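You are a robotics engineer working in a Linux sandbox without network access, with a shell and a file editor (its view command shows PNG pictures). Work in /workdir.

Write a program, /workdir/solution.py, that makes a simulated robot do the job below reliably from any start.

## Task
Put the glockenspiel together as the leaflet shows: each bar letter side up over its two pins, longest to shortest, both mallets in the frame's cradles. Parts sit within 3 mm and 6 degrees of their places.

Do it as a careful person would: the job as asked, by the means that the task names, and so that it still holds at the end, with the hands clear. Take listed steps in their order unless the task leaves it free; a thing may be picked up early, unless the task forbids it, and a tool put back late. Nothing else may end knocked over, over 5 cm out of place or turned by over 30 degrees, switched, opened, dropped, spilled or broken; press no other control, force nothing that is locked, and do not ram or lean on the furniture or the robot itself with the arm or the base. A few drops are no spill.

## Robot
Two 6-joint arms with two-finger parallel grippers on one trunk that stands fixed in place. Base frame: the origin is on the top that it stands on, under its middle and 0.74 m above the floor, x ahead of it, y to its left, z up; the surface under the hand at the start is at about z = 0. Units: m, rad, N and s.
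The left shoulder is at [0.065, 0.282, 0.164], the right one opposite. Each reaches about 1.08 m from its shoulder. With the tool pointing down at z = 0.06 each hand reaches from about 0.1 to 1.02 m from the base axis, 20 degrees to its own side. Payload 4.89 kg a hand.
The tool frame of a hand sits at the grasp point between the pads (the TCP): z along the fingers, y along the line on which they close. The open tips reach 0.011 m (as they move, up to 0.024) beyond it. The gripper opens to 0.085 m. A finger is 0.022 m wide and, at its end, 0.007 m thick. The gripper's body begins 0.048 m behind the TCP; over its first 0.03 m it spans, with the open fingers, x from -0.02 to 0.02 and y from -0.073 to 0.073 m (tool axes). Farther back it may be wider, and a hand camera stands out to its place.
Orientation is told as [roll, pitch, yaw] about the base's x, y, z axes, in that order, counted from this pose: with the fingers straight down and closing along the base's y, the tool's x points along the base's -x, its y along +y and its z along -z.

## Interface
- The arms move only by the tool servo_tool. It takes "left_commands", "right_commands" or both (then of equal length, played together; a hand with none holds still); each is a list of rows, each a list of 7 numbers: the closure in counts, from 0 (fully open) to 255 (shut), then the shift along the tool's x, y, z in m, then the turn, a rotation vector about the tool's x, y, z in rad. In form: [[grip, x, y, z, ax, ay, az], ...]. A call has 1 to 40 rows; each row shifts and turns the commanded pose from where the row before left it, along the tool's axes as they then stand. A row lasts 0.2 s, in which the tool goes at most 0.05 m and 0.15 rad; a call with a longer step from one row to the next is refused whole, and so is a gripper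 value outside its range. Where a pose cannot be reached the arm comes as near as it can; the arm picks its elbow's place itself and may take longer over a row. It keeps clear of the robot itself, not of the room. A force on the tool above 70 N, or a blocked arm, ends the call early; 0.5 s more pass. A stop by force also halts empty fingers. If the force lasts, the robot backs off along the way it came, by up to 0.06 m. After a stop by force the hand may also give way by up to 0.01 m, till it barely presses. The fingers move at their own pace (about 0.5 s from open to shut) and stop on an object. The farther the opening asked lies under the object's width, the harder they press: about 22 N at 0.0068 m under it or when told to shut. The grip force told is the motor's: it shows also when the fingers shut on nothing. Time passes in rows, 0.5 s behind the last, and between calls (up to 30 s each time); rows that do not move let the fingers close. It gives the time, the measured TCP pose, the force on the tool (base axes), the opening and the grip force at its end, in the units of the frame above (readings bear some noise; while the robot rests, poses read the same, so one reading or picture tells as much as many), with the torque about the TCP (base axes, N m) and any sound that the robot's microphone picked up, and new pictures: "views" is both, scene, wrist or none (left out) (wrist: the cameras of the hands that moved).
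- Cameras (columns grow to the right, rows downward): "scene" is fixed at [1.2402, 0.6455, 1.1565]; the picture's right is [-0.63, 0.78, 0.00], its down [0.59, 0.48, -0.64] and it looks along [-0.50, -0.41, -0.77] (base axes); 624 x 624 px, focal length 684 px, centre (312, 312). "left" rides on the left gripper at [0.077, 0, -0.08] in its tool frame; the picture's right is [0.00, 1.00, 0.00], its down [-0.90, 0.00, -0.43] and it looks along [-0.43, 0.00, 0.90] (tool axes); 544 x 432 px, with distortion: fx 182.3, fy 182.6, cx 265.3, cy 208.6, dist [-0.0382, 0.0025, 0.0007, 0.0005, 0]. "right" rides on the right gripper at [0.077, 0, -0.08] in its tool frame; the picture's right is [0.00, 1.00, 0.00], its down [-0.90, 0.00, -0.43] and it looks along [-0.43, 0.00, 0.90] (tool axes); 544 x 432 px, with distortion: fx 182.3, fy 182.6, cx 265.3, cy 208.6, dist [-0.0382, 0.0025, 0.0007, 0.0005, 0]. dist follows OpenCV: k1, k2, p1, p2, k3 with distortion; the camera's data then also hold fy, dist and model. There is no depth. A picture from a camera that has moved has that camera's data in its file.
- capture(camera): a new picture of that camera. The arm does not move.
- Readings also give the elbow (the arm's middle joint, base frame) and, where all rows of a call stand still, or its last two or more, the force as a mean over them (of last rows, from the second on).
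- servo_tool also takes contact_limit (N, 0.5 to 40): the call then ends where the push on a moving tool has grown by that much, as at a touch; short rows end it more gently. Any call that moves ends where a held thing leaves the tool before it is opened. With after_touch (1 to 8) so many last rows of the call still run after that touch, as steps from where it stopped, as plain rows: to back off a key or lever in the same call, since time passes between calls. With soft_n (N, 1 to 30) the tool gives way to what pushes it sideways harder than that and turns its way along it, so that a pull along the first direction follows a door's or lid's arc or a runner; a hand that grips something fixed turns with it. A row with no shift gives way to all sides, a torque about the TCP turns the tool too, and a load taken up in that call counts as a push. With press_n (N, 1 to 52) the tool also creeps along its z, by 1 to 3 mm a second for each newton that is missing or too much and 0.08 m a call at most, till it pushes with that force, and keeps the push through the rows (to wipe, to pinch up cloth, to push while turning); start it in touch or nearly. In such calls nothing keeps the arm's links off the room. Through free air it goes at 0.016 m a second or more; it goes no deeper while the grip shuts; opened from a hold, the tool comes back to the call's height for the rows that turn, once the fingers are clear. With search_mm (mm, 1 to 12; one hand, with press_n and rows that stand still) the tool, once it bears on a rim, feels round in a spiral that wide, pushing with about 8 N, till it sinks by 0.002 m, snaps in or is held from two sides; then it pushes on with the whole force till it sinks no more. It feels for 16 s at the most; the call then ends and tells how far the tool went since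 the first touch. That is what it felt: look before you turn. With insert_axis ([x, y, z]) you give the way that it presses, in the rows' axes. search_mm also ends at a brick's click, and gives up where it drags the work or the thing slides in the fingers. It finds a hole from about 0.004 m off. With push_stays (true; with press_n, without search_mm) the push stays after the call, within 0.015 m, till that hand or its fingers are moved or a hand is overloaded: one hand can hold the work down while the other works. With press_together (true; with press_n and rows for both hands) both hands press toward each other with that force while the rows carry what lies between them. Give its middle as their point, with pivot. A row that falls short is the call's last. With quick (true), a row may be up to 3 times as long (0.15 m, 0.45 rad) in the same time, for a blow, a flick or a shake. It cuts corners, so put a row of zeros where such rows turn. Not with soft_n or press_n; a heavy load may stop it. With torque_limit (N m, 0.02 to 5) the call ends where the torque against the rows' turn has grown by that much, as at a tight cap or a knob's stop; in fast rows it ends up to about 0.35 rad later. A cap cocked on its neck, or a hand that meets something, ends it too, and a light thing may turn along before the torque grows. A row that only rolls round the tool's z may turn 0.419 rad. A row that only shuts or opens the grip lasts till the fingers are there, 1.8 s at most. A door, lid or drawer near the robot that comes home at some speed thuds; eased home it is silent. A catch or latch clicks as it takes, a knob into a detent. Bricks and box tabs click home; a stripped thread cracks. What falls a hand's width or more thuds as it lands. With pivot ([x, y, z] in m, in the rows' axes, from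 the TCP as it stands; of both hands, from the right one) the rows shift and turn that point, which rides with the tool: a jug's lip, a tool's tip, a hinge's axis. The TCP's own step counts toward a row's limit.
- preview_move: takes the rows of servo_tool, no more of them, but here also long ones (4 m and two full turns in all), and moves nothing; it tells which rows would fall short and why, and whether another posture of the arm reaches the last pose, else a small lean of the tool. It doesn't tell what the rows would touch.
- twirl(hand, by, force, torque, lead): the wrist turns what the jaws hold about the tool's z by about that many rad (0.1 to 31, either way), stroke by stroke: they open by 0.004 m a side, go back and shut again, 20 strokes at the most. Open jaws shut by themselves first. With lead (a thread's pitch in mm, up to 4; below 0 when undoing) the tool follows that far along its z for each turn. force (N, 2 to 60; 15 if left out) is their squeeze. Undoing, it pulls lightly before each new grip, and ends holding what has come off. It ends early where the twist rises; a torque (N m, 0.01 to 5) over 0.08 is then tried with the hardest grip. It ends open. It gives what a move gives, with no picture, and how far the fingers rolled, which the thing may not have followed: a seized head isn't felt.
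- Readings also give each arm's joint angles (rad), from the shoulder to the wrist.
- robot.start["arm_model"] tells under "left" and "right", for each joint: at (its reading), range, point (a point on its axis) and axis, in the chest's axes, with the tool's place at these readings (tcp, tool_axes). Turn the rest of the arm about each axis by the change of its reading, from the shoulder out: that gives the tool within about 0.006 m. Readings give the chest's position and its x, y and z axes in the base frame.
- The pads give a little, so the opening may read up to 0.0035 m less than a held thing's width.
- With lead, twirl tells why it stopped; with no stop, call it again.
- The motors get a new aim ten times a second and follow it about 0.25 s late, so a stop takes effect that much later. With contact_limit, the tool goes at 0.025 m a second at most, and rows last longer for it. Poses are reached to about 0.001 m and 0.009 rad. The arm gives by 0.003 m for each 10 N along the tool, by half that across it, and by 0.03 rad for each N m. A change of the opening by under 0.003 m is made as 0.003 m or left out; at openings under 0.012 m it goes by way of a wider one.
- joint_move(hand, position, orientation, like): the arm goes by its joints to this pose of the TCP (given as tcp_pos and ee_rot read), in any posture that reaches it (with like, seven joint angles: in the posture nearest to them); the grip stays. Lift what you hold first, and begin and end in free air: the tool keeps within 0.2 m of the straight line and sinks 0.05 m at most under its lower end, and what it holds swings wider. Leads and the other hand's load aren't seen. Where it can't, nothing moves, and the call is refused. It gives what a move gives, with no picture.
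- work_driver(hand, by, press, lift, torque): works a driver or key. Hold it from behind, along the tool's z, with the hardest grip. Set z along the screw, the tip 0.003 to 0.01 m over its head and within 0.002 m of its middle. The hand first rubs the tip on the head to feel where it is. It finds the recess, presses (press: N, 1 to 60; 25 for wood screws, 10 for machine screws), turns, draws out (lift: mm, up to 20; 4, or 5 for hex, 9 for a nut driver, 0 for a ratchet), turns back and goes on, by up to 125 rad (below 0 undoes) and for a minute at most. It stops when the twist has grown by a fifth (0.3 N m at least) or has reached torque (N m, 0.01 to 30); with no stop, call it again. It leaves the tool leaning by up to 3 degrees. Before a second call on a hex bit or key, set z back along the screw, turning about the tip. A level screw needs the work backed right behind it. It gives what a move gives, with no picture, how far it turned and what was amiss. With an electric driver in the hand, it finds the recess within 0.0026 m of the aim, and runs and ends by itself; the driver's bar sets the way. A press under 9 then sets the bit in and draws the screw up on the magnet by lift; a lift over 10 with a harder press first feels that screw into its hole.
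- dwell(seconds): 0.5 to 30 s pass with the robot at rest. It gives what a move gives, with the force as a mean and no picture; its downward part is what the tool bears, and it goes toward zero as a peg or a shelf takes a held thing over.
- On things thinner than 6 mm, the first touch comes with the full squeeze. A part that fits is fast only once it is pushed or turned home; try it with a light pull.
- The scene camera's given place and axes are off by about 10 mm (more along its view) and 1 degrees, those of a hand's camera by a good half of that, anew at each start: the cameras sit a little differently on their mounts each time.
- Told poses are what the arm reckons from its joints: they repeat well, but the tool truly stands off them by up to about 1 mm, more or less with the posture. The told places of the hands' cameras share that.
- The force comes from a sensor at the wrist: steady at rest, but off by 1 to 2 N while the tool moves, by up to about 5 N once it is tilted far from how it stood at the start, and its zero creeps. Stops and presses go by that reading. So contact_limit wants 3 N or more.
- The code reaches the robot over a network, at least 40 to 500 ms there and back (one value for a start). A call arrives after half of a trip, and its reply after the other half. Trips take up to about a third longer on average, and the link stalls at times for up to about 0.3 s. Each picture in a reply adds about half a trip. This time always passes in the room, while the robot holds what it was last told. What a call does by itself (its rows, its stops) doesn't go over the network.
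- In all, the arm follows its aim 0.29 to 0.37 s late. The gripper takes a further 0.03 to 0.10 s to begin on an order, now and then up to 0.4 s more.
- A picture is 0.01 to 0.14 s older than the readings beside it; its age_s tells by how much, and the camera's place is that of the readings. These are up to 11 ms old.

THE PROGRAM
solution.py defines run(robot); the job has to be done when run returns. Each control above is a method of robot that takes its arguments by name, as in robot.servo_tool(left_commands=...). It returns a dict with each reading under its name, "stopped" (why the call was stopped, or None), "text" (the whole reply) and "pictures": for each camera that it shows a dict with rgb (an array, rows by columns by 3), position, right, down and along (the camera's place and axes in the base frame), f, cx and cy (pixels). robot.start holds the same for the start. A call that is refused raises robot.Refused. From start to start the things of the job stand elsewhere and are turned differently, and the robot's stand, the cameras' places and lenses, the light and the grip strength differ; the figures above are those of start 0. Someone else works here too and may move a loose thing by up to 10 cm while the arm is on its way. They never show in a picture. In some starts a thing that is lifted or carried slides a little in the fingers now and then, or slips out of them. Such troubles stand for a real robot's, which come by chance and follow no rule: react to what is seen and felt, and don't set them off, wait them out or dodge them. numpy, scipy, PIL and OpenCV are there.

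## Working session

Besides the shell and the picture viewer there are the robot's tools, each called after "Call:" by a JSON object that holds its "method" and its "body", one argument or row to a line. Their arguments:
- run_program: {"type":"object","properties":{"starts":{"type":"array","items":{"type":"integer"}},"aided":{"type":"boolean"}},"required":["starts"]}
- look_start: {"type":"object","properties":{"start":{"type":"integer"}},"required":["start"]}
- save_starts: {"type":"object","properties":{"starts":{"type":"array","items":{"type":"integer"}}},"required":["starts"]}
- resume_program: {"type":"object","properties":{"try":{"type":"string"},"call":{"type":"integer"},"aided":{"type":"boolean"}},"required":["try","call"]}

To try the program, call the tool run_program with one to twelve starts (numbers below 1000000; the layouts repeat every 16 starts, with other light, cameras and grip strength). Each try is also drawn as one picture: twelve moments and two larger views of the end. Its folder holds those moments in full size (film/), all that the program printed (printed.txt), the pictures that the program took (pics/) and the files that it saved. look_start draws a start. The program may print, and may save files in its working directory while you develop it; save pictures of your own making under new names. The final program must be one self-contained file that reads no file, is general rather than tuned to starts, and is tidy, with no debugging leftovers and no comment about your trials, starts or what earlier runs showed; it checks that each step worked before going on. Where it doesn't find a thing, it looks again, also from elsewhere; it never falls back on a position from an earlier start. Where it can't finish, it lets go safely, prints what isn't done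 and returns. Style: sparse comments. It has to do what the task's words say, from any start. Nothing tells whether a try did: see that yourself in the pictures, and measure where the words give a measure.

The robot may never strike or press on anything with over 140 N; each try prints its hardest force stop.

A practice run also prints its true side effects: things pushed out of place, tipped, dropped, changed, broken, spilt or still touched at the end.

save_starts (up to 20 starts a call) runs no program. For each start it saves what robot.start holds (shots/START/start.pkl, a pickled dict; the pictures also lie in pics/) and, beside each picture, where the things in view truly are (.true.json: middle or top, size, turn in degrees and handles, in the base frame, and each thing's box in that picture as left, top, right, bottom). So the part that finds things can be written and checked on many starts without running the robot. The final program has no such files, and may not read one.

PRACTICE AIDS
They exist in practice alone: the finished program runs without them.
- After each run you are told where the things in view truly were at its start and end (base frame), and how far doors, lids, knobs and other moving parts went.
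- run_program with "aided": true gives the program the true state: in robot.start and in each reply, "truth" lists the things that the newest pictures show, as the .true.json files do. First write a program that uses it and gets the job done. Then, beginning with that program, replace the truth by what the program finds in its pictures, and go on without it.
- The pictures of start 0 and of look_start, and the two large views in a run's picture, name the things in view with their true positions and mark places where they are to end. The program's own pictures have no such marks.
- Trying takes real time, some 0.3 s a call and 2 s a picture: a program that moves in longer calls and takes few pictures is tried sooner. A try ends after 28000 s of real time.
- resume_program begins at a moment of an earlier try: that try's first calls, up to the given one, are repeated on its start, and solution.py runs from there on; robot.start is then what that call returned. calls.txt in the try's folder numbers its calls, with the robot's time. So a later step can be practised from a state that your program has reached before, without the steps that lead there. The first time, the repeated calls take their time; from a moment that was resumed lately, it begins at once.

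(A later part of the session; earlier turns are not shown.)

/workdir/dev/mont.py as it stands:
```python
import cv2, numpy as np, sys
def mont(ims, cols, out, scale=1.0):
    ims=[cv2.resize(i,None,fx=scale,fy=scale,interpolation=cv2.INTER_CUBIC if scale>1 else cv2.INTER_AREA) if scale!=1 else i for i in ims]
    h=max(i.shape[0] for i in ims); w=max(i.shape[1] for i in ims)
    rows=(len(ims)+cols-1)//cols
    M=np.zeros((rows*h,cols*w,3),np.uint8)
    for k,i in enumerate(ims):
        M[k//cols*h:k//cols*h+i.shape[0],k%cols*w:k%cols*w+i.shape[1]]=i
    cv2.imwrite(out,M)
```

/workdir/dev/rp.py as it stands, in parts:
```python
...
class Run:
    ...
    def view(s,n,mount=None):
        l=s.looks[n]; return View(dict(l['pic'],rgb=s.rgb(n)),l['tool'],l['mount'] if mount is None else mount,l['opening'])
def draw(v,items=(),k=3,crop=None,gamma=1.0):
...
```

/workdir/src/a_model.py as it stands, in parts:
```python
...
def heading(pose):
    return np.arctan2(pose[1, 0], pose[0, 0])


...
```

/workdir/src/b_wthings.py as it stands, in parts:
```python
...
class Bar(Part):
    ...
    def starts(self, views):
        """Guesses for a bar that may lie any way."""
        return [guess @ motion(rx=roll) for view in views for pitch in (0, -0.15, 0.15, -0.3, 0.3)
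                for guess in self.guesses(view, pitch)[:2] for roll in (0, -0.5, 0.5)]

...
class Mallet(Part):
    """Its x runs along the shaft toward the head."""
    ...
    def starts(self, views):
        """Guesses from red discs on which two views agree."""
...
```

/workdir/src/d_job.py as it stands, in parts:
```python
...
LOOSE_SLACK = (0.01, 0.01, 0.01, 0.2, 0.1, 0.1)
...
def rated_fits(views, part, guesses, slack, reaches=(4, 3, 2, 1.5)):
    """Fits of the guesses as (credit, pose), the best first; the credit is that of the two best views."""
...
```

```bash
cd /workdir; grep -n "mallet" -A12 runs/012_start3/notes.txt | cut -c1-260 | head -90
```

```text
160:[217] inner mallet
161:[223]   survey inner mallet [(np.float64(1.0), [0.5988, -0.0011, 0.0324], np.float64(-1.675), np.float64(0.001), np.float64(-0.09)), (np.float64(0.95), [0.6356, -0.0043, 0.033], np.float64(1.465), np.float64(-0.007), np.float64(-0.11))]
162-[223]   home? [ -10.    95.2    0.2  -93.     4.5 -113.7]
163-[223]   grasp right -0.0 0.0 0.017 0.0204 -0.0
164-[229]   held 0.88 [-0.3 -0.5  0.3 -0.  -9.5  5.5]
165-[229]   refit [-1.2 -0.1  0.4 -0.2 -0.1  1.8] [{'felt': (32, 37), 'pin': (67, 78), 'cradle': (55, 77)}]
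166:[239]   survey inner mallet [(np.float64(0.91), [0.5013, -0.012, 0.0336], np.float64(-1.569), np.float64(0.004), np.float64(0.21))]
167-[239]   home? [  0.1  -1.2   1.4 207.4  -4.6  -9.3]
168-[239]   grasp right -0.0 0.0 0.011 0.0144 -0.024
169-[245]   held 0.94 [-0.3 -0.2  0.6 -0.  -3.2  4.3]
170-[245]   refit [-1.9 -0.4  0.4 -0.1 -0.  -6.8] [{'felt': (32, 40), 'pin': (61, 75), 'cradle': (30, 76)}]
171-[247]    STOP stopped in row 14 (right hand): the force on the tool changed by as much as was asked; the commanded pose now lies on the row's line, as far along as the tool got
172-[247]   touch 2.0
173:[255]   survey inner mallet [(np.float64(1.0), [0.5006, -0.0129, 0.0339], np.float64(-1.562), np.float64(-0.007), np.float64(-0.02))]
174-[255]   home? [  0.    0.    1.7 -23.6   7.4   4.3]
175:[255] outer mallet
176:[261]   survey outer mallet [(np.float64(1.0), [0.6363, -0.0042, 0.0326], np.float64(1.465), np.float64(-0.008), np.float64(-0.25)), (np.float64(0.95), [0.6362, -0.0041, 0.0327], np.float64(1.464), np.float64(-0.008), np.float64(-0.1))]
177-[261]   home? [   8.1 -104.7    0.4 -247.1   21.3 -109.4]
178-[261]   grasp right 0.0 0.0 0.017 0.0204 0.0
179-[267]   held 0.91 [-0.7 -0.1  0.1  0.   0.   3.6]
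180-[267]   refit [ 0.1  0.2  0.3  0.2  0.1 -0.8] [{'felt': (24, 34), 'pin': (70, 81), 'cradle': (49, 70)}]
181:[277]   survey outer mallet [(np.float64(0.92), [0.5364, -0.0121, 0.0242], np.float64(1.613), np.float64(0.087), np.float64(0.1))]
182-[277]   home? [  0.5  -4.7  -8.  103.6 -85.5  42.8]
183-[277]   grasp right 0.0 0.0 0.017 0.0204 -0.0
184-[283]   held 0.87 [   0.7   -0.4    0.7   -0.  -160.4    5.4]
185-[283]   refit [ 1.5  0.3  0.5  0.3  0.1 -1.4] [{'felt': (28, 36), 'pin': (69, 81), 'cradle': (48, 68)}]
186:[293]   survey outer mallet [(np.float64(0.9), [0.537, -0.0116, 0.0244], np.float64(1.615), np.float64(0.09), np.float64(-0.1))]
187-[293]   home? [   1.    -3.8   -7.8 -101.5  -92.5   37.4]
188-[293]   grasp right 0.0 0.0 0.017 0.0204 0.0
189-[299]   held 0.85 [  0.2  -0.6   0.1  -0.  -10.1   7.7]
190-[299]   refit [ 0.9  0.2  0.4  0.2  0.1 -1.2] [{'felt': (25, 33), 'pin': (67, 81), 'cradle': (50, 70)}]
191:[309]   survey outer mallet [(np.float64(0.9), [0.5385, -0.0124, 0.0245], np.float64(1.615), np.float64(0.084), np.float64(0.12))]
192-[309]   home? [  0.1  -4.4  -7.7 122.  -81.1  47.4]
193-[309]   grasp right 0.0 0.0 0.017 0.0204 -0.0
194-[315]   held 0.87 [   1.    -0.5    1.1   -0.  -182.2    5.2]
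195-[315]   refit [ 0.9 -0.1  0.4  0.2 -0.2 -0.6] [{'felt': (25, 35), 'pin': (65, 81), 'cradle': (45, 67)}]
196:[325]   survey outer mallet [(np.float64(0.91), [0.541, -0.0127, 0.0211], np.float64(1.621), np.float64(0.115), np.float64(0.18))]
197-[325]   home? [  -0.    -6.   -11.1  183.9 -110.2   59.7]
198-[325]   grasp right 0.0 0.0 0.017 0.0204 -0.0
199:[336]   survey outer mallet [(np.float64(0.92), [0.5397, -0.012, 0.0247], np.float64(1.609), np.float64(0.081), np.float64(0.14))]
200-[336]   home? [  0.6  -4.7  -7.5 137.8 -78.5  42.7]
201-[336]   grasp right 0.0 0.0 0.017 0.0204 0.012
202-[342]   held 1.0 [   0.3   -0.2    0.7   -0.  -166.1    2.1]
203-[342]   refit [ 1.   0.6  0.6  0.3  0.  -0.3] [{'felt': (25, 35), 'pin': (62, 78), 'cradle': (33, 51)}]
204-[344]    STOP stopped in row 19 (right hand): the force on the tool changed by as much as was asked; the commanded pose now lies on the row's line, as far along as the tool got
205-[344]   touch 2.4
206:[352]   survey outer mallet [(np.float64(0.91), [0.5406, -0.0116, 0.0239], np.float64(1.616), np.float64(0.09), np.float64(0.1))]
207-[352]   home? [  0.5  -4.6  -8.3 102.8 -87.5  49. ]
208:[352] outer mallet
209:[358]   survey outer mallet [(np.float64(0.92), [0.5404, -0.0112, 0.0238], np.float64(1.611), np.float64(0.086), np.float64(0.06))]
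210-[358]   home? [  0.9  -4.4  -8.4  64.  -84.7  42.7]
211-[358]   grasp right 0.0 0.0 0.017 0.0204 0.0
212-[364]   held 0.91 [   0.8   -0.5    0.9   -0.  -169.9    5.6]
213-[364]   refit [ 1.7 -0.4  0.6  0.3  0.1  1.6] [{'felt': (22, 36), 'pin': (62, 81), 'cradle': (53, 69)}]
214:[374]   survey outer mallet [(np.float64(0.92), [0.5417, -0.0117, 0.0244], np.float64(1.617), np.float64(0.085), np.float64(0.11))]
215-[374]   home? [  0.6  -4.   -7.8 115.1 -82.2  48.3]
216-[374]   grasp right 0.0 0.0 0.017 0.0204 0.0
217-[380]   held 0.93 [   1.    -0.4    0.6   -0.  -114.7    5.3]
218-[380]   refit [2.2 0.  0.4 0.3 0.  6.8] [{'felt': (27, 36), 'pin': (61, 78), 'cradle': (50, 67)}]
219:[390]   survey outer mallet [(np.float64(0.93), [0.544, -0.0111, 0.0246], np.float64(1.622), np.float64(0.084), np.float64(0.08))]
220-[390]   home? [  0.3  -4.2  -7.6  80.2 -82.8  45.2]
221-[390]   grasp right 0.0 0.0 0.017 0.0204 0.0
222-[396]   held 0.9 [   0.5   -0.5    1.1   -0.  -172.5    4.9]
223-[396]   refit [ 1.   0.   0.5  0.3 -0.1 -1.1] [{'felt': (28, 37), 'pin': (61, 81), 'cradle': (46, 67)}]
224:[406]   survey outer mallet [(np.float64(0.93), [0.5453, -0.011, 0.0244], np.float64(1.621), np.float64(0.087), np.float64(0.11))]
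225-[406]   home? [  0.5  -4.5  -7.8 112.4 -84.5  46.8]
226-[406]   grasp right 0.0 0.0 0.017 0.0204 0.0
227-[412]   held 0.87 [   1.2   -0.5    0.6   -0.  -101.4    5.4]
228-[412]   refit [ 2.9 -0.3  0.4  0.3 -0.1  9.5] [{'felt': (24, 35), 'pin': (63, 78), 'cradle': (53, 69)}]
229:[422]   survey outer mallet [(np.float64(0.91), [0.5476, -0.0106, 0.0245], np.float64(1.623), np.float64(0.083), np.float64(-0.1))]
230-[422]   home? [ -0.   -3.8  -7.7 -96.2 -85.   31.1]
231-[422]   grasp right 0.0 0.0 0.017 0.0204 0.0
232-[428]   held 0.92 [ -0.   -0.3  -4.3  -0.3 -62.5   4.2]
233-[428]   refit [ 0.3 -0.1  0.4  0.2  0.2  0.6] [{'felt': (27, 35), 'pin': (62, 81), 'cradle': (49, 71)}]
234:[438]   survey outer mallet [(np.float64(0.92), [0.5487, -0.0094, 0.0245], np.float64(1.629), np.float64(0.085), np.float64(0.11))]
235-[438]   home? [  1.3  -4.7  -7.7 114.9 -82.7  45.4]
236-[438]   grasp right 0.0 0.0 0.017 0.0204 -0.0
237-[444]   held 0.85 [   0.7   -0.4    1.2   -0.  -217.5    4.1]
238-[444]   refit [ 1.5  0.2  0.4  0.3  0.  -0.1] [{'felt': (25, 34), 'pin': (63, 81), 'cradle': (38, 63)}]
239:[454]   survey outer mallet [(np.float64(0.91), [0.5495, -0.0104, 0.0238], np.float64(1.634), np.float64(0.087), np.float64(0.1))]
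240-[454]   home? [  0.1  -4.   -8.4  97.7 -85.2  49.2]
```

```bash
cd /workdir; cat dev/rp.py; cat dev/t6.py; sed -n 1,60p dev/rec.py
```

```text
import sys,pickle,json,time,glob,os; sys.path.insert(0,'dev')
def note(*a): print(*a)
exec(''.join(open(f).read() for f in sorted(glob.glob('src/*.py'))))
from mont import mont
np.set_printoptions(suppress=True, linewidth=200)
class Run:
    def __init__(s,k):
        s.dir=glob.glob('runs/%03d_start%s'%(int(str(k).split(':')[0]),(str(k).split(':')+['*'])[1]))[0]; s.rec=pickle.load(open(s.dir+'/log.pkl','rb'))
        s.looks={l['n']:l for l in s.rec['looks']}; s.calls={c['n']:c for c in s.rec['calls']}
        s.files=dict(zip(s.looks,sorted((f for f in glob.glob(s.dir+'/pics/*.png') if '/000_' not in f),key=lambda f:int(os.path.basename(f).split('_')[0]))))
    def rgb(s,n): return cv2.imread(s.files[n])[...,::-1].copy()
    def view(s,n,mount=None):
        l=s.looks[n]; return View(dict(l['pic'],rgb=s.rgb(n)),l['tool'],l['mount'] if mount is None else mount,l['opening'])
def draw(v,items=(),k=3,crop=None,gamma=1.0):
    im=cv2.resize((255*(np.clip(v.rgb[...,::-1],0,255)/255)**gamma).astype(np.uint8),None,fx=k,fy=k,interpolation=cv2.INTER_CUBIC)
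    P=lambda p:tuple(int(round(x)) for x in (p+0.5)*k-0.5)
    for thing,pose,*hid in items:
        e=find_edges(v,thing,pose,1.5,*hid); m=misfit(e,pose)
        for p,q,f,d in zip(v.project(carry(pose,e.points)),e.pixels,e.found,m):
            cv2.circle(im,P(p),1,(0,255,0) if f and abs(d)<0.8 else (255,0,255),-1)
    if crop: im=im[crop[1]*k:crop[3]*k,crop[0]*k:crop[2]*k]
    return im
import sys; sys.path.insert(0,'dev')
from rp import *
R=Run(sys.argv[1])
for n in range(int(sys.argv[2]),int(sys.argv[3])+1):
    c=R.calls[n]; r=c['r']
    if c['name']=='capture':
        print(n,'capture',[(t['name'],t['centre'],t['yaw'],t['tilt']) for t in r.get('truth',[]) if len(sys.argv)>4 and sys.argv[4] in t['name']]); continue
    h=[k for k in c['kw'] if k.endswith('commands')][0].split('_')[0]
    print(n,h,len(c['kw'][h+'_commands']),'t',r['time_s'],r[h+'_tcp_pos'],r[h+'_ee_rot'],'w',r[h+'_gripper_width'],r[h+'_finger_force'],'F',r[h+'_force'],r[h+'_ft_torque'],r['stopped'],[k for k in r if 'sound' in k])


# ---- development recorder
import pickle as _pk, time as _time, traceback as _tb
np.set_printoptions(suppress=True, linewidth=200)
_REC = {'looks': [], 'calls': [], 'n': 0}
def note(*a):
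    with open('notes.txt', 'a') as f:
        print(f"[{_REC['n']}]", *a, file=f)
_look = Hand.look
def _rec_look(self):
    v = _look(self)
    _REC['looks'].append(dict(n=_REC['n'], side=self.side, pic=_REC['pic'], tool=v.tool, mount=self.mount, opening=self.opening))
    return v
Hand.look = _rec_look
class _Robot:
    def __init__(self, robot):
        self._r, self.start, self.Refused = robot, robot.start, robot.Refused
    def __getattr__(self, name):
        def call(**kw):
            r = getattr(self._r, name)(**kw)
            _REC['n'] += 1
            if name == 'capture':
                _REC['pic'] = {k: v for k, v in r['pictures'][kw['camera']].items() if k != 'rgb'}
            _REC['calls'].append(dict(n=_REC['n'], name=name, kw=kw, r={k: v for k, v in r.items() if k != 'pictures'}))
            if r.get('stopped'):
                note('   STOP', r['stopped'])
            for line in r['text'].splitlines():
                if any(w in line.lower() for w in ('sound', 'heard', 'thud')):
                    note('   TEXT', line)
            return r
        return call
_run = run
def run(robot):
    t0 = _time.process_time()
    try:
        _run(_Robot(robot))
    except Exception:
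        print(_tb.format_exc())
    print('cpu', round(_time.process_time() - t0, 1))
    _pk.dump(_REC, open('log.pkl', 'wb'))
```

```bash
cd /workdir; cat > /tmp/a.py <<'E'
import sys; sys.path.insert(0,'dev')
from rp import *
R=Run('12:3')
ns=[n for n in R.looks if 270<n<=277]; print(ns)
vs=[R.view(n) for n in ns]
m=Mallet(1)
print([t for t in R.calls[277]['r']['truth'] if 'mall' in t['name']])
rated=rated_fits(vs,m,m.starts(vs),LOOSE_SLACK)
for c,p in rated: print(round(c,2),np.round(p[:3,3],4),round(heading(p),3),round(p[2,0],3))
mont([draw(v,[(m,p) for c,p in rated],k=2) for v in vs],2,'v/a.png',1)
E
python /tmp/a.py
```

```text
[273, 275, 277]
[{'name': 'red-headed mallet', 'centre': [0.532, -0.013, 0.033], 'size': [0.23, 0.022, 0.022], 'yaw': 90.0, 'tilt': 7, 'foot_top_z': [0.02, 0.045]}, {'name': 'red-headed mallet', 'centre': [0.5, -0.013, 0.032], 'size': [0.23, 0.022, 0.022], 'yaw': -90.0, 'tilt': 15, 'foot_top_z': [0.019, 0.046]}]
0.98 [ 0.5003 -0.0132  0.034 ] -1.562 -0.01
0.92 [ 0.5364 -0.0121  0.0242] 1.613 0.087
0.5 [0.4615 0.1168 0.0326] -1.549 0.213
0.41 [0.4379 0.0796 0.0545] -2.482 -0.022
0.41 [0.4909 0.0392 0.0481] -2.914 0.035
0.4 [0.5317 0.0376 0.0429] -2.938 0.099
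0.36 [0.4861 0.0397 0.036 ] -2.896 0.061
```

View /workdir/v/a.png

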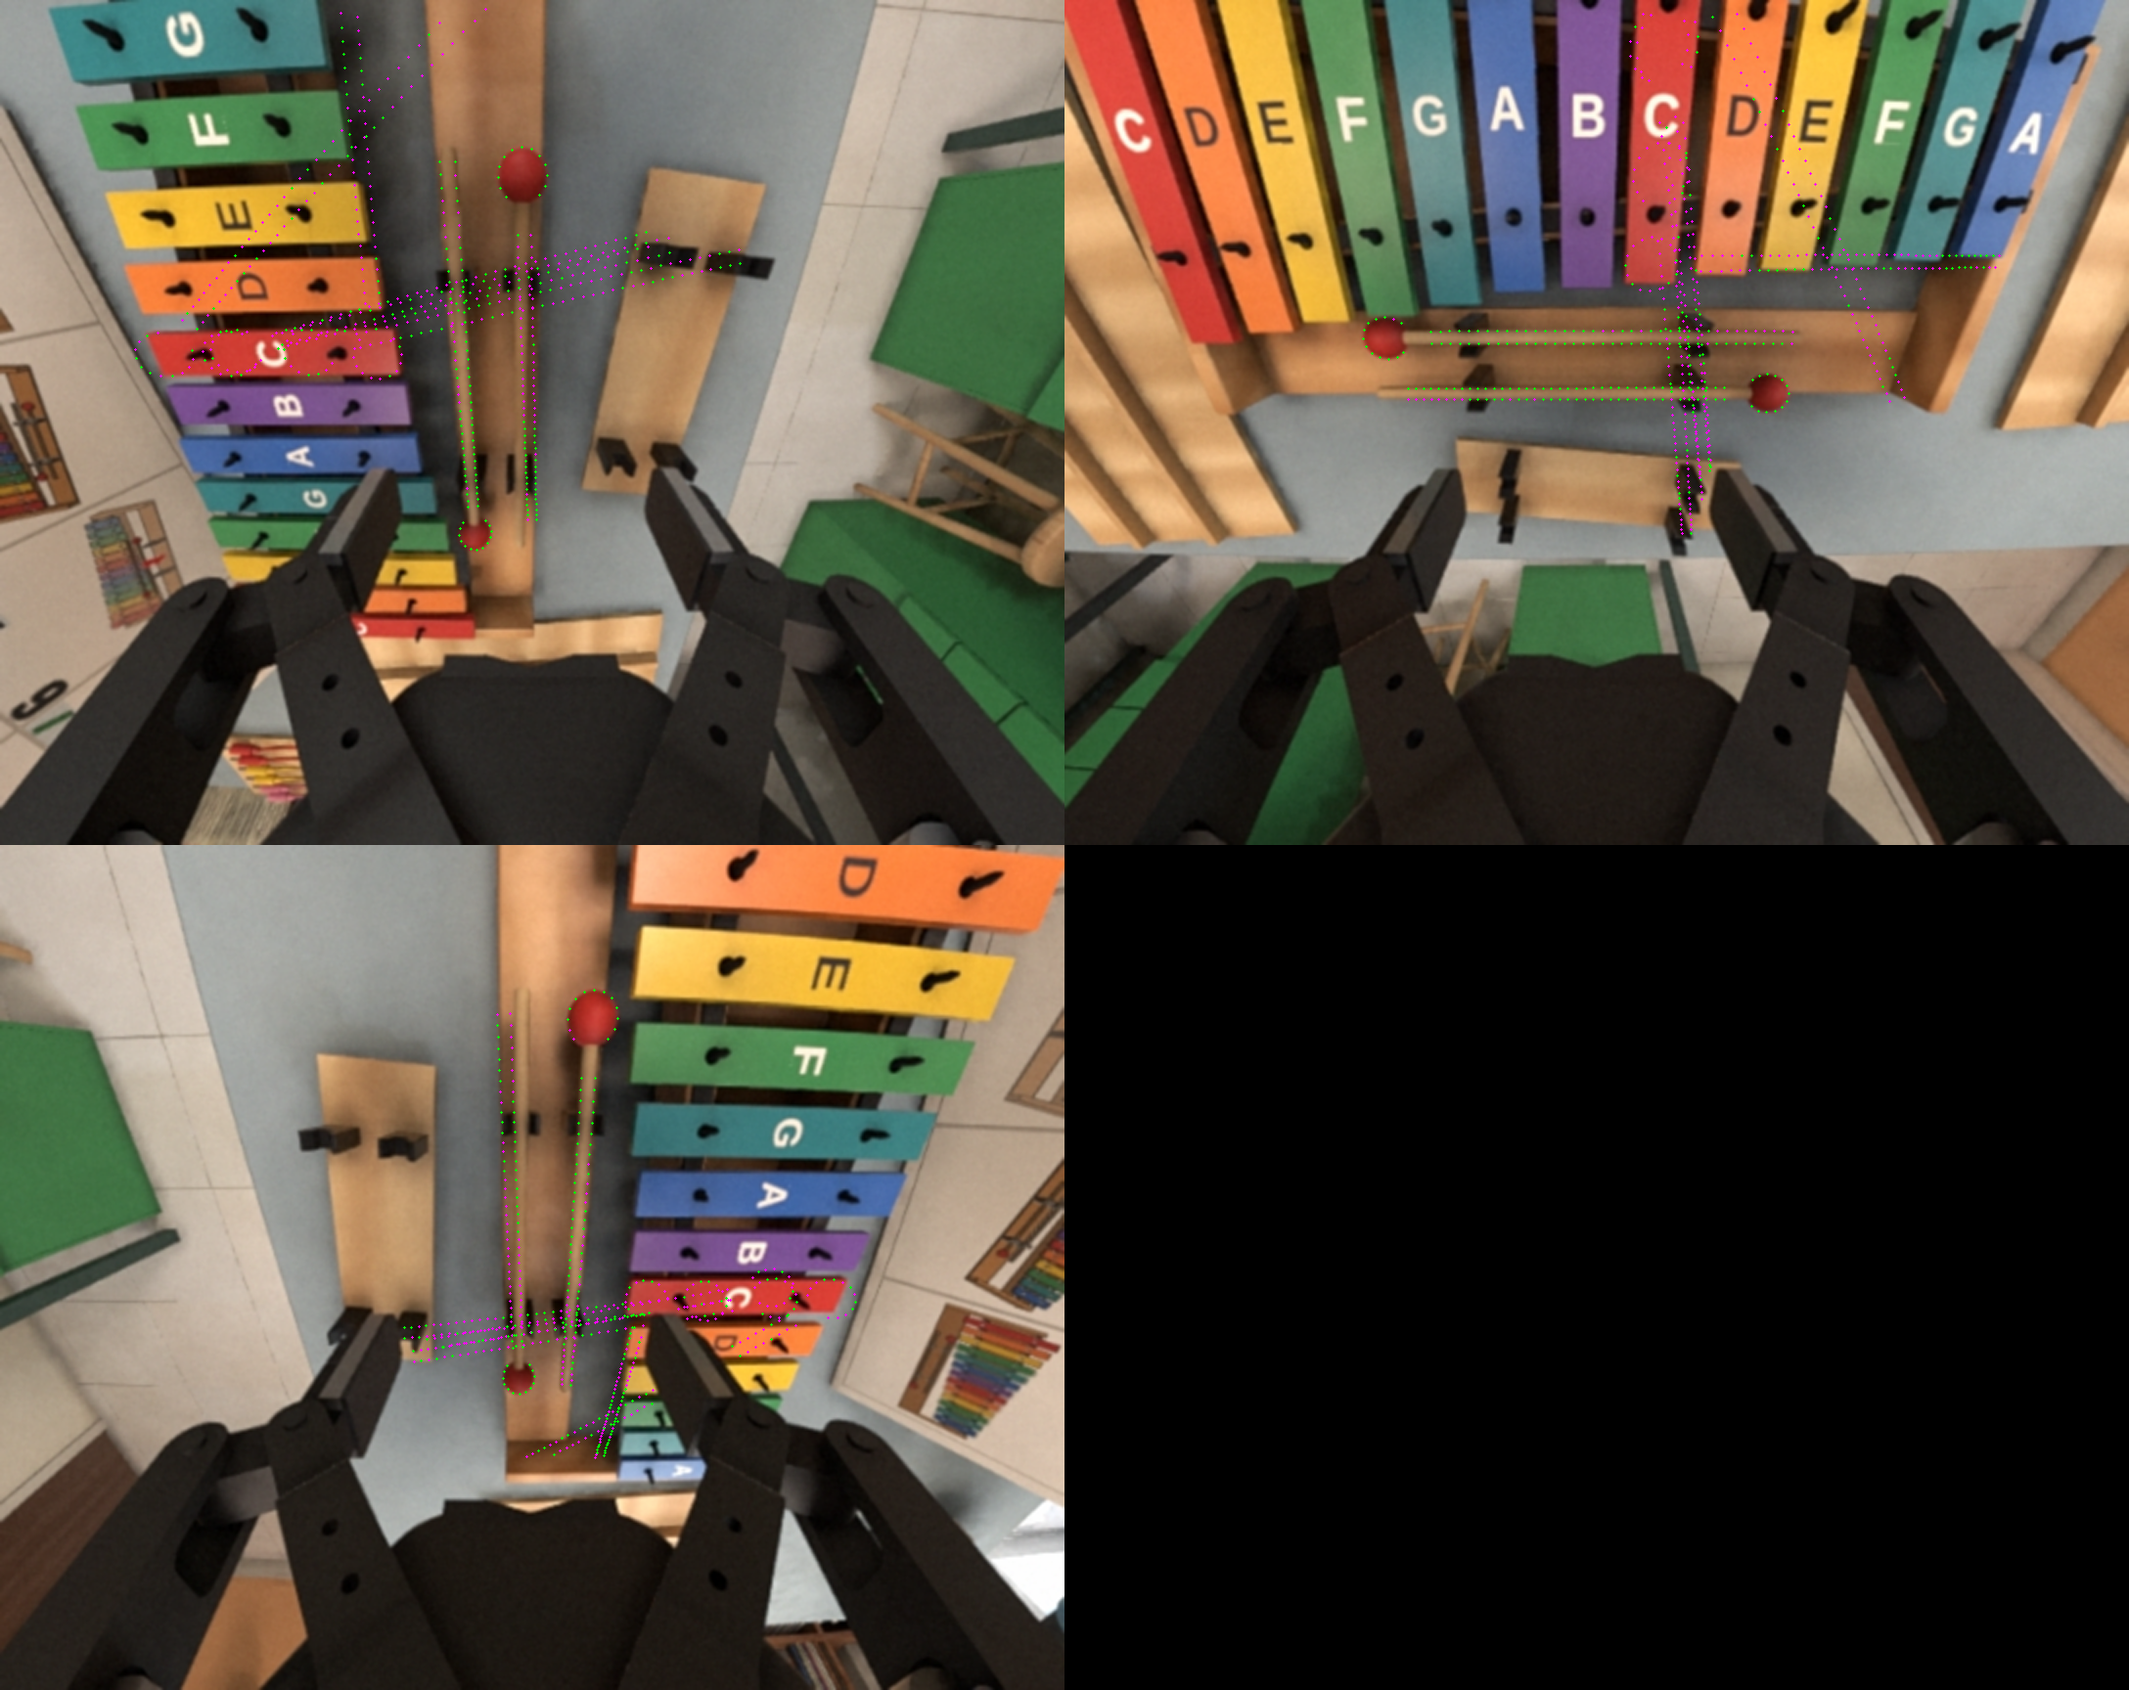

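```bash
cd /workdir; sed -i 's/^def note(\*a):\n    with/&/' dev/rec.py; sed -e 's/np.float64//g' runs/012_start9/notes.txt | sed -n '180,250p' | cut -c1-200
```

```text
[241]   grasp left -0.0 0.0 0.014 0.036 0.0
[243]   glance 0.99 [  0.1   0.1   0.2  -0.5 -16.4   1.2]
[243]     letter [0.85 0.62 0.   0.  ]
[243]   home? [ 0.4 -0.5  2.1  0.   0.  37.5]
[243] short blue bar
[243]   grasp right -0.0 0.0 0.014 0.036 0.0
[246]   glance 1.0 [-0.4 -0.4  0.1  0.7  8.5 -2.2]
[246]     letter [0.91 0.38 0.   0.  ]
[246]   home? [-125.2  518.9  -24.4    0.     0.  1642. ]
[246]   grasp right -0.0 0.0 0.014 0.036 0.0
[252]   held 0.88 [ 1.  -0.5  0.8  0.   2.7  1.5]
[252]   refit [ 0.1 -0.1  0.3 -0.1 -1.   2.3] [{'felt': (9, 17), 'pin': (45, 58), 'cradle': (44, 56)}]
[256]   grasp right 0.0 0.0 0.014 0.036 0.0
[258]   glance 1.0 [ 0.3 -0.2  1.9 -0.1 -9.6  1.2]
[258]     letter [0.91 0.42 0.   0.  ]
[258]   home? [ 0.3 -0.2  1.9  0.   0.   1.2]
[258] inner mallet
[264]   survey inner mallet [((1.0), [0.6134, 0.0888, 0.0314], (-1.647), (0.006), (0.09)), ((0.81), [0.6506, 0.0874, 0.0316], (1.491), (-0.008), (-0.24)), ((0.79), [0.6506, 0.0872, 0.0316], (1.493), (
[264]   home? [-27.6 124.3  -0.8  88.5  -5.5   6.5]
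[264]   grasp right -0.0 0.0 0.017 0.0204 0.0
[270]   held 0.94 [  0.3  -1.   -8.2  -0.4 -96.6   5.7]
[270]   refit [-0.7  0.1  0.2 -0.1 -0.3  0.7] [{'felt': (27, 31), 'pin': (54, 67), 'cradle': (56, 78)}]
[280]   survey inner mallet [((0.93), [0.4831, 0.0722, 0.0327], (-1.641), (0.005), (-0.18))]
[280]   home? [  -0.2   -3.5    0.5 -179.8   -6.5   11.7]
[280]   grasp right -0.0 0.0 0.017 0.0144 0.0
[286]   held 0.95 [ -0.2  -1.2  -0.1  -0.  -15.3   7.9]
[286]   refit [-3.6 -0.4  0.2 -0.1 -0.3  7.5] [{'felt': (28, 33), 'pin': (54, 66), 'cradle': (60, 76)}]
[288]    STOP stopped in row 16 (right hand): the force on the tool changed by as much as was asked; the commanded pose now lies on the row's line, as far along as the tool got
[288]   touch 1.5
[296]   survey inner mallet [((0.88), [0.4746, 0.069, 0.0327], (-1.684), (0.005), (0.08))]
[296]   home? [  3.9  -8.1   0.5  83.7  -6.6 -38.3]
[296]   grasp right -0.0 0.0 0.017 0.0204 0.0
[302]   held 0.88 [  0.4  -0.9  -8.1  -0.5 -85.6   6.6]
[302]   refit [-1.2 -3.  -0.   0.1 -0.2 14.1] [{'felt': (3, 32), 'pin': (8, 67), 'cradle': (6, 78)}]
[304]    STOP stopped in row 13 (right hand): the force on the tool changed by as much as was asked; the commanded pose now lies on the row's line, as far along as the tool got
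[309] frame [([0.4182, 0.0785, -0.001], (-0.075), [{'felt': (16, 111), 'pin': (23, 154), 'cradle': (9, 164)}]), ([0.4905, 0.1433, -0.0003], (0.041), [{'felt': (15, 116), 'pin': (6, 154), 'cradle': (3,
[315]   survey inner mallet [((1.0), [0.6132, 0.0896, 0.0315], (-1.643), (0.004), (0.13)), ((0.79), [0.6507, 0.0873, 0.0322], (1.494), (-0.004), (-0.16))]
[315]   home? [-34.9 135.7  -0.7 129.   -1.1  39.6]
[315]   grasp right -0.0 0.0 0.017 0.0204 0.0
[321]   held 0.96 [ -0.3  -1.1  -0.1  -0.  -15.    7.4]
[321]   refit [-0.3 -0.2  0.1 -0.  -0.5  0.3] [{'felt': (24, 32), 'pin': (52, 66), 'cradle': (57, 77)}]
[323]    STOP stopped in row 16 (right hand): the force on the tool changed by as much as was asked; the commanded pose now lies on the row's line, as far along as the tool got
[323]   touch 1.6
[331]   survey inner mallet [((0.86), [0.4687, 0.068, 0.0329], (-1.708), (0.006), (-0.19)), ((0.86), [0.4686, 0.068, 0.0329], (-1.707), (0.006), (0.17))]
[331]   home? [   2.4   -5.2    0.7 -193.9   -3.8  -26.1]
[331]   grasp right -0.0 0.0 0.017 0.0144 -0.024
[337]   held 0.92 [ -0.4  -0.8  -0.   -0.  -11.9   4.6]
[337]   refit [-2.5 -1.1 -0.1  0.  -0.2 -5.6] [{'felt': (1, 31), 'pin': (28, 68), 'cradle': (30, 80)}]
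[339]    STOP stopped in row 15 (right hand): the force on the tool changed by as much as was asked; the commanded pose now lies on the row's line, as far along as the tool got
[339]   touch 8.7
[341]   held 0.95 [ 0.2  0.   0.2  0.  -6.9 -1. ]
[341]   refit [-1.3  0.7  0.1  0.   0.2 -4.4] [{'felt': (0, 29), 'pin': (34, 67), 'cradle': (34, 78)}]
[343]    STOP stopped in row 15 (right hand): the force on the tool changed by as much as was asked; the commanded pose now lies on the row's line, as far along as the tool got
[343]   touch 8.1
[345]   held 0.98 [ -0.1   0.4   0.6   0.  -22.4  -2.5]
[345]   refit [-1.  -0.1  0.2 -0.1 -0.  -9.5] [{'felt': (16, 31), 'pin': (45, 67), 'cradle': (48, 79)}]
[355]   survey inner mallet [((0.88), [0.4613, 0.0713, 0.0332], (-1.676), (0.006), (0.08))]
[355]   home? [-2.1 -8.1  1.  79.7 -5.  25.3]
[355]   grasp right -0.0 0.0 0.017 0.0204 -0.0
[361]   held 0.92 [-0.3 -1.  -0.  -0.  -5.7  6.5]
[361]   refit [-2.6  1.   0.1  0.  -0.1 16.8] [{'felt': (4, 34), 'pin': (8, 66), 'cradle': (13, 77)}]
[363]    STOP stopped in row 11 (right hand): the force on the tool changed by as much as was asked; the commanded pose now lies on the row's line, as far along as the tool got
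[368] frame [([0.4044, 0.0794, -0.0003], (-0.067), [{'felt': (16, 113), 'pin': (48, 148), 'cradle': (13, 170)}]), ([0.4789, 0.1371, 0.0012], (0.034), [{'felt': (8, 123), 'pin': (15, 200), 'cradle': (0
[374]   survey inner mallet [((1.0), [0.6135, 0.0887, 0.0317], (-1.651), (0.006), (-0.08)), ((0.77), [0.6512, 0.0871, 0.032], (1.494), (-0.001), (-0.12))]
[374]   home? [-32.7 148.5  -0.5 -81.4  -7.2  26.5]
[374] outer mallet
[380]   survey outer mallet [((0.98), [0.6134, 0.0887, 0.0318], (-1.65), (0.003), (0.06))]
[380]   home? [   32.7  -117.4    -0.4    -3.5   -99.3 -3112.5]
[380]   grasp right -0.0 0.0 0.017 0.0204 0.0
[386]   held 0.95 [-0.  -0.   0.1  0.  -7.2 -0.2]
[386]   refit [-0.1  0.9  0.5  0.2  0.1 -1.5] [{'felt': (25, 32), 'pin': (66, 74), 'cradle': (55, 76)}]
```

```bash
cd /workdir; sed -e 's/np.float64//g' runs/012_start12/notes.txt | sed -n '138,156p;205,225p' | cut -c1-260
```

```text
[176]   glance 0.9 [-0.4  0.4 -0.2 -0.4 -3.8  0.4]
[176]     letter [0.88 0.7  0.   0.  ]
[176]   home? [ 143.2 -305.5  -24.     0.     0.  1847. ]
[176] short yellow bar
[176]   grasp right -0.0 0.0 0.014 0.036 0.0
[179]   glance 1.0 [ 0.4 -0.2  0.  -0.1  1.2 -1.2]
[179]     letter [0.94 0.68 0.   0.  ]
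[179]   home? [-176.3  435.   -24.1    0.     0.  1553.6]
[179]   grasp right -0.0 0.0 0.014 0.036 0.0
[185]   held 1.0 [ 1.  -0.1  0.8 -0.2 -3.7  2.5]
[185]   refit [ 0.3 -0.   0.2  0.2 -0.2 -1.7] [{'felt': (73, 105), 'pin': (67, 88), 'cradle': (15, 23)}]
[189]   grasp right -0.0 0.0 0.014 0.036 0.0
[191]   glance 1.0 [ 0.1  0.7  1.6  1.7 -0.9  5.9]
[191]     letter [0.91 0.73 0.   0.  ]
[191]   home? [0.1 0.7 1.6 0.  0.  5.9]
[191] short green bar
[192]   grasp left 0.36 0.0 0.014 0.036 0.0
[195]   glance 1.0 [-0.8  0.2  0.5  1.5  0.4  0.3]
[195]     letter [0.66 0.27 0.   0.  ]
[278]   home? [ 21.8 111.4   0.4 -64.8  -2.4 190.1]
[278]   grasp right -0.0 0.0 0.017 0.0204 -0.0
[284]   held 0.91 [0.1 0.1 0.2 0.  6.1 1.8]
[284]   refit [-0.4 -0.   0.4  0.   0.   0.2] [{'felt': (40, 45), 'pin': (59, 74), 'cradle': (60, 77)}]
[294]   survey inner mallet [((0.96), [0.4944, 0.0724, 0.0327], (-1.571), (0.004), (0.14)), ((0.84), [0.6575, 0.0505, 0.028], (1.768), (0.036), (-0.1)), ((0.84), [0.6566, 0.0503, 0.0291], (1.771), (0.039), (0.16))]
[294]   home? [ -3.7 -11.5   0.5 137.4  -2.   29. ]
[294]   grasp right -0.0 0.0 0.017 0.0204 0.0
[300]   held 0.94 [ 0.2  0.2  0.2 -0.   6.4  0.4]
[300]   refit [ 0.6  1.4 -0.1 -0.  -0.1 -2.9] [{'felt': (10, 42), 'pin': (2, 75), 'cradle': (1, 76)}]
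[302]    STOP stopped in row 13 (right hand): the force on the tool changed by as much as was asked; the commanded pose now lies on the row's line, as far along as the tool got
[307] frame [([0.4041, 0.0717, -0.0002], (-0.002), [{'felt': (47, 116), 'pin': (105, 154), 'cradle': (171, 174)}]), ([0.4043, 0.1032, -0.0044], (0.003), [{'felt': (25, 109), 'pin': (23, 62), 'cradle': (2, 172)}]), ([0.4031, 0.0552, -0.0001], (0.001), [{'felt':
[313]   survey inner mallet [((1.0), [0.6529, 0.0494, 0.0343], (1.728), (-0.019), (0.23)), ((1.0), [0.6169, 0.0431, 0.0328], (-1.406), (-0.004), (0.19))]
[313]   home? [ 28.3 122.    0.6 188.3  19.8 166.1]
[313]   grasp right -0.0 0.0 0.017 0.0204 0.0
[319]   held 0.91 [ 0.1  0.   0.3  0.   0.2 -0.4]
[319]   refit [-0.3  0.4  0.6 -0.1  0.3 -0.2] [{'felt': (37, 46), 'pin': (57, 71), 'cradle': (66, 77)}]
[321]    STOP stopped in row 16 (right hand): the force on the tool changed by as much as was asked; the commanded pose now lies on the row's line, as far along as the tool got
[321]   touch 2.1
[329]   survey inner mallet [((1.0), [0.4939, 0.0717, 0.0232], (-1.57), (0.101), (-0.08)), ((0.77), [0.6554, 0.0501, 0.0324], (1.755), (0.009), (0.15))]
[329]   home? [   0.3   -0.8   -9.   -81.8 -101.2   -0.9]
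[329]   grasp right -0.0 0.0 0.017 0.0204 -0.0
```

```bash
cd /workdir; sed -e 's/np.float64//g' runs/012_start12/notes.txt | grep -n "short orange" ; sed -e 's/np.float64//g' runs/012_start12/notes.txt | sed -n '103,120p' | cut -c1-200; python dev/t6.py 12:12 136 147 | cut -c1-230; python - <<'E'
import sys; sys.path.insert(0,'dev')
from rp import *
R=Run('12:12')
for n in range(138,147):
    c=R.calls[n]
    if c['name']!='capture': print(n,c['name'],c['r'].get('left_elbow'),c['r'].get('left_joint angles'), c['r']['text'][:300] if c['name']=='preview_move' else '')
E
```

```text
100:[139] short orange bar
269:[452] short orange bar
[143]     letter [0.88 0.7  0.   0.  ]
[143]   home? [ 143.6 -305.5  -24.2    0.     0.  1846.3]
[144]   grasp left 0.36 0.0 0.014 0.036 0.0
[145]    STOP stopped in row 2 (left hand): the arm was blocked (forearm on something outside); the commanded pose is now the measured one
[146]   grasp left 0.36 0.0 0.014 0.036 0.0
[148]   glance 0.9 [-0.3  0.4  0.1 -0.7 -3.7 -1. ]
[148]     letter [0.88 0.71 0.   0.  ]
[148]   home? [ 143.4 -305.9  -24.2    0.     0.  1845.4]
[149]   grasp left 0.36 0.0 0.014 0.036 0.012
[150]    STOP stopped in row 2 (left hand): the arm was blocked (forearm on something outside); the commanded pose is now the measured one
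[151]   grasp left 0.36 0.0 0.014 0.036 0.0
[153]   glance 0.88 [ 0.4 -0.2  0.1 -1.2 -3.3  0.6]
[153]     letter [0.88 0.71 0.   0.  ]
[153]   home? [ 143.4 -305.5  -24.1    0.     0.  1846. ]
[155]   grasp left 0.36 0.04 0.014 0.036 -0.012
[156]    STOP stopped in row 2 (left hand): the arm was blocked (forearm on something outside); the commanded pose is now the measured one
[157]   grasp left 0.36 0.0 0.014 0.036 0.0
[159]   glance 0.87 [-0.1  0.  -0.2 -1.1 -4.8 -0.7]
136 right 2 t 291.0 [0.4278, 0.1034, 0.074] [-0.005, 0.003, 0.016] w 0.0254 0.1 F [-0.1, 0.8, 1.7] [-0.05, -0.03, 0.03] None []
137 right 3 t 292.3 [0.4277, 0.1029, 0.0936] [-0.003, 0.003, 0.016] w 0.0257 0.0 F [0.0, 0.5, -1.0] [-0.06, 0.01, 0.0] None []
138 right 2 t 293.5 [0.4272, 0.1024, 0.1097] [0.004, -0.002, 0.016] w 0.0363 0.0 F [-0.3, 0.5, -1.2] [-0.07, -0.03, 0.02] None []
139 capture []
138 servo_tool [0.012, 0.4091, 0.5859] [-0.084, -0.115, 0.0, 1.279, 1.162, 1.571, -0.08] 
140 preview_move None None every row is in reach
141 servo_tool [0.012, 0.4091, 0.5859] [-0.084, -0.115, 0.0, 1.279, 1.162, 1.571, -0.08] 
142 servo_tool [-0.1351, 0.362, 0.537] [-0.253, -0.499, 0.0, 2.679, 2.161, 1.934, 1.613] 
144 preview_move None None every row is in reach
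145 servo_tool [-0.1302, 0.3638, 0.5401] [-0.25, -0.483, 0.0, 2.669, 2.161, 1.934, 1.618] 
146 preview_move None None every row is in reachTraceback (most recent call last):
  File "/workdir/dev/t6.py", line 9, in <module>
    print(n,h,len(c['kw'][h+'_commands']),'t',r['time_s'],r[h+'_tcp_pos'],r[h+'_ee_rot'],'w',r[h+'_gripper_width'],r[h+'_finger_force'],'F',r[h+'_force'],r[h+'_ft_torque'],r['stopped'],[k for k in r if 'sound' in k])
                                              ~^^^^^^^^^^
KeyError: 'time_s'
```

```bash
cd /workdir; sed -i "s/    h=\[k for k/    if c['name']=='preview_move': print(n,'preview',r['text'][:80]); continue\n&/" dev/t6.py; python dev/t6.py 12:12 140 156 | cut -c1-200; python - <<'E'
import sys; sys.path.insert(0,'dev')
from rp import *
R=Run('12:12')
for n in (142,145,150,156):
    print(n,R.calls[n]['r']['left_joint angles'],R.calls[n]['r']['left_elbow'])
R=Run('12:9')
for n,c in R.calls.items():
    r=c['r']
    if 'left_joint angles' in r and r['left_joint angles'][3]>2.5: print(n,r['left_joint angles'],r['left_tcp_pos'],r['left_ee_rot'],r['left_elbow'])
print(R.calls[145]['r']['text'])
E
ls runs/012_start12 runs/012_start12/film
```

```text
140 preview every row is in reach
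141 right 19 t 298.4 [0.4795, -0.3203, 0.4995] [0.003, 0.002, 0.0] w 0.0363 0.1 F [-0.1, -0.1, -0.2] [0.0, 0.01, 0.03] None []
142 left 21 t 303.3 [0.2788, 0.4268, 0.0845] [0.005, -0.363, 1.861] w 0.0355 0.1 F [1.5, -0.8, 1.9] [0.03, 0.17, 0.1] None []
143 capture []
144 preview every row is in reach
145 left 2 t 305.5 [0.2823, 0.4269, 0.0855] [0.007, -0.363, 1.86] w 0.0355 0.0 F [1.1, -0.3, 1.4] [-0.03, 0.13, 0.08] stopped in row 2 (left hand): the arm was blocked (forearm on something outside); 
146 preview every row is in reach
147 left 2 t 307.0 [0.2801, 0.4274, 0.0857] [0.002, -0.368, 1.864] w 0.0355 0.0 F [1.3, -0.8, 1.7] [0.02, 0.15, 0.07] None []
148 capture []
149 preview every row is in reach
150 left 2 t 308.3 [0.2823, 0.4192, 0.0722] [0.007, -0.372, 1.862] w 0.0355 0.0 F [1.2, -0.4, 1.3] [-0.01, 0.13, 0.09] stopped in row 2 (left hand): the arm was blocked (forearm on something outside);
151 preview every row is in reach
152 left 2 t 309.5 [0.2796, 0.4272, 0.0844] [0.002, -0.363, 1.864] w 0.0355 0.1 F [1.3, -0.8, 1.3] [0.04, 0.14, 0.08] None []
153 capture []
154 preview left hand would fall short: row 7 (row 7: the arm would meet the robot's body; s
155 preview every row is in reach
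156 left 2 t 311.0 [0.2765, 0.4346, 0.071] [0.04, -0.369, 1.85] w 0.0355 0.0 F [1.3, -0.3, 1.5] [-0.03, 0.15, 0.09] stopped in row 2 (left hand): the arm was blocked (forearm on something outside); th
142 [-0.253, -0.499, 0.0, 2.679, 2.161, 1.934, 1.613] [-0.1351, 0.362, 0.537]
145 [-0.25, -0.483, 0.0, 2.669, 2.161, 1.934, 1.618] [-0.1302, 0.3638, 0.5401]
150 [-0.208, -0.428, 0.0, 2.688, 2.22, 1.939, 1.663] [-0.1108, 0.3769, 0.5511]
156 [-0.284, -0.445, 0.0, 2.697, 2.21, 1.939, 1.58] [-0.114, 0.3621, 0.547]
37 [-0.253, -0.232, 0.0, 2.573, 2.402, 1.943, 1.407] [0.359, 0.4499, 0.0856] [-0.002, -0.377, 1.672] [-0.0329, 0.389, 0.578]
40 [-0.251, -0.161, 0.0, 2.608, 2.506, 1.943, 1.41] [0.3587, 0.4495, 0.0633] [-0.002, -0.377, 1.672] [-0.0041, 0.396, 0.5841]
41 [-0.253, -0.065, 0.0, 2.639, 2.634, 1.943, 1.408] [0.3591, 0.4497, 0.0388] [-0.002, -0.377, 1.672] [0.035, 0.4061, 0.5879]
42 [-0.251, -0.065, 0.0, 2.637, 2.634, 1.944, 1.408] [0.3591, 0.4497, 0.0389] [0.0, -0.379, 1.672] [0.035, 0.4061, 0.5879]
43 [-0.253, -0.143, 0.0, 2.613, 2.531, 1.943, 1.408] [0.3586, 0.4499, 0.0589] [-0.002, -0.377, 1.672] [0.0031, 0.3981, 0.5849]
117 [-0.23, 0.051, 0.0, 2.52, 2.625, 1.946, 1.429] [0.4066, 0.4548, 0.0389] [-0.002, -0.381, 1.67] [0.0829, 0.4181, 0.5878]
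118 [-0.23, 0.052, 0.0, 2.52, 2.625, 1.948, 1.429] [0.4066, 0.4548, 0.039] [-0.002, -0.381, 1.67] [0.0829, 0.4181, 0.5878]
149 [-0.304, -0.49, 0.0, 2.669, 2.094, 1.967, 1.36] [0.2655, 0.442, 0.0843] [0.175, -0.367, 1.614] [-0.1291, 0.3531, 0.539]
156 [-0.3, -0.419, 0.0, 2.709, 2.21, 1.967, 1.354] [0.2663, 0.4415, 0.063] [0.174, -0.366, 1.606] [-0.103, 0.362, 0.5521]
157 [-0.3, -0.314, 0.0, 2.754, 2.358, 1.967, 1.354] [0.266, 0.4415, 0.0382] [0.174, -0.366, 1.606] [-0.063, 0.3741, 0.568]
158 [-0.3, -0.314, 0.0, 2.754, 2.358, 1.967, 1.354] [0.266, 0.4415, 0.0383] [0.174, -0.366, 1.606] [-0.063, 0.3741, 0.568]
159 [-0.3, -0.4, 0.0, 2.719, 2.238, 1.967, 1.354] [0.2661, 0.4416, 0.0581] [0.174, -0.366, 1.606] [-0.096, 0.364, 0.5559]
185 [-0.288, -0.408, 0.0, 2.677, 2.339, 1.941, 1.37] [0.3096, 0.4456, 0.0839] [0.005, -0.375, 1.671] [-0.0998, 0.3649, 0.554]
188 [-0.284, -0.33, 0.0, 2.717, 2.463, 1.944, 1.374] [0.31, 0.4456, 0.0625] [0.0, -0.38, 1.672] [-0.0699, 0.375, 0.5658]
189 [-0.286, -0.211, 0.0, 2.758, 2.62, 1.944, 1.372] [0.3104, 0.4459, 0.0377] [0.0, -0.38, 1.672] [-0.0232, 0.3881, 0.5802]
190 [-0.284, -0.211, 0.0, 2.758, 2.62, 1.944, 1.372] [0.3103, 0.4459, 0.0378] [-0.002, -0.38, 1.672] [-0.0232, 0.3881, 0.5802]
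191 [-0.286, -0.309, 0.0, 2.726, 2.491, 1.944, 1.372] [0.3099, 0.4457, 0.0579] [0.0, -0.38, 1.672] [-0.0621, 0.3771, 0.569]
192 [0.283, -0.089, 0.0, 2.567, 2.852, 1.641, 0.185] [0.3962, 0.2004, 0.0898] [-0.003, -0.379, -0.084] [0.0221, 0.424, 0.587]
194 [0.286, -0.089, 0.0, 2.567, 2.852, 1.642, 0.188] [0.3959, 0.1996, 0.0897] [-0.003, -0.379, -0.084] [0.0221, 0.424, 0.587]
195 [0.284, -0.037, 0.0, 2.585, 2.922, 1.642, 0.188] [0.3968, 0.1996, 0.0761] [-0.003, -0.382, -0.084] [0.0431, 0.4181, 0.5891]
196 [0.284, -0.038, 0.0, 2.581, 2.911, 1.646, 0.185] [0.3967, 0.201, 0.0753] [0.004, -0.375, -0.086] [0.0421, 0.4179, 0.589]
197 [0.284, -0.108, 0.0, 2.559, 2.817, 1.646, 0.185] [0.3965, 0.201, 0.0958] [0.004, -0.375, -0.086] [0.014, 0.4261, 0.587]
206 [0.176, -0.136, 0.0, 2.581, 2.787, 1.599, 0.087] [0.4004, 0.2298, 0.0893] [-0.004, -0.34, -0.084] [0.002, 0.4231, 0.5848]
208 [0.18, -0.131, 0.0, 2.58, 2.787, 1.6, 0.091] [0.4014, 0.2288, 0.089] [-0.004, -0.34, -0.084] [0.004, 0.4229, 0.5849]
209 [0.187, -0.077, 0.0, 2.597, 2.862, 1.613, 0.103] [0.4016, 0.2294, 0.075] [0.005, -0.345, -0.077] [0.026, 0.419, 0.5879]
210 [0.183, -0.077, 0.0, 2.597, 2.862, 1.611, 0.099] [0.4022, 0.2301, 0.0749] [0.003, -0.345, -0.077] [0.027, 0.4191, 0.588]
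211 [0.183, -0.147, 0.0, 2.571, 2.766, 1.611, 0.099] [0.4024, 0.2302, 0.0948] [0.004, -0.344, -0.077] [-0.002, 0.4239, 0.585]
left hand would fall short: row 7 (row 7: the arm would meet the robot's body; short by 0.021 m and 0.0 rad; no clear posture reaches the last pose from here; it does with the tool turned by [0.017, -0.244, -0.087] rad about the base axes)
runs/012_start12:
calls.txt
film
film.png
log.pkl
notes.txt
pics
printed.txt
solution.py

runs/012_start12/film:
00_0s.png
01_58s.png
02_111s.png
03_162s.png
04_225s.png
05_314s.png
06_390s.png
07_557s.png
08_771s.png
09_965s.png
10_1136s.png
11_1331s.png
```

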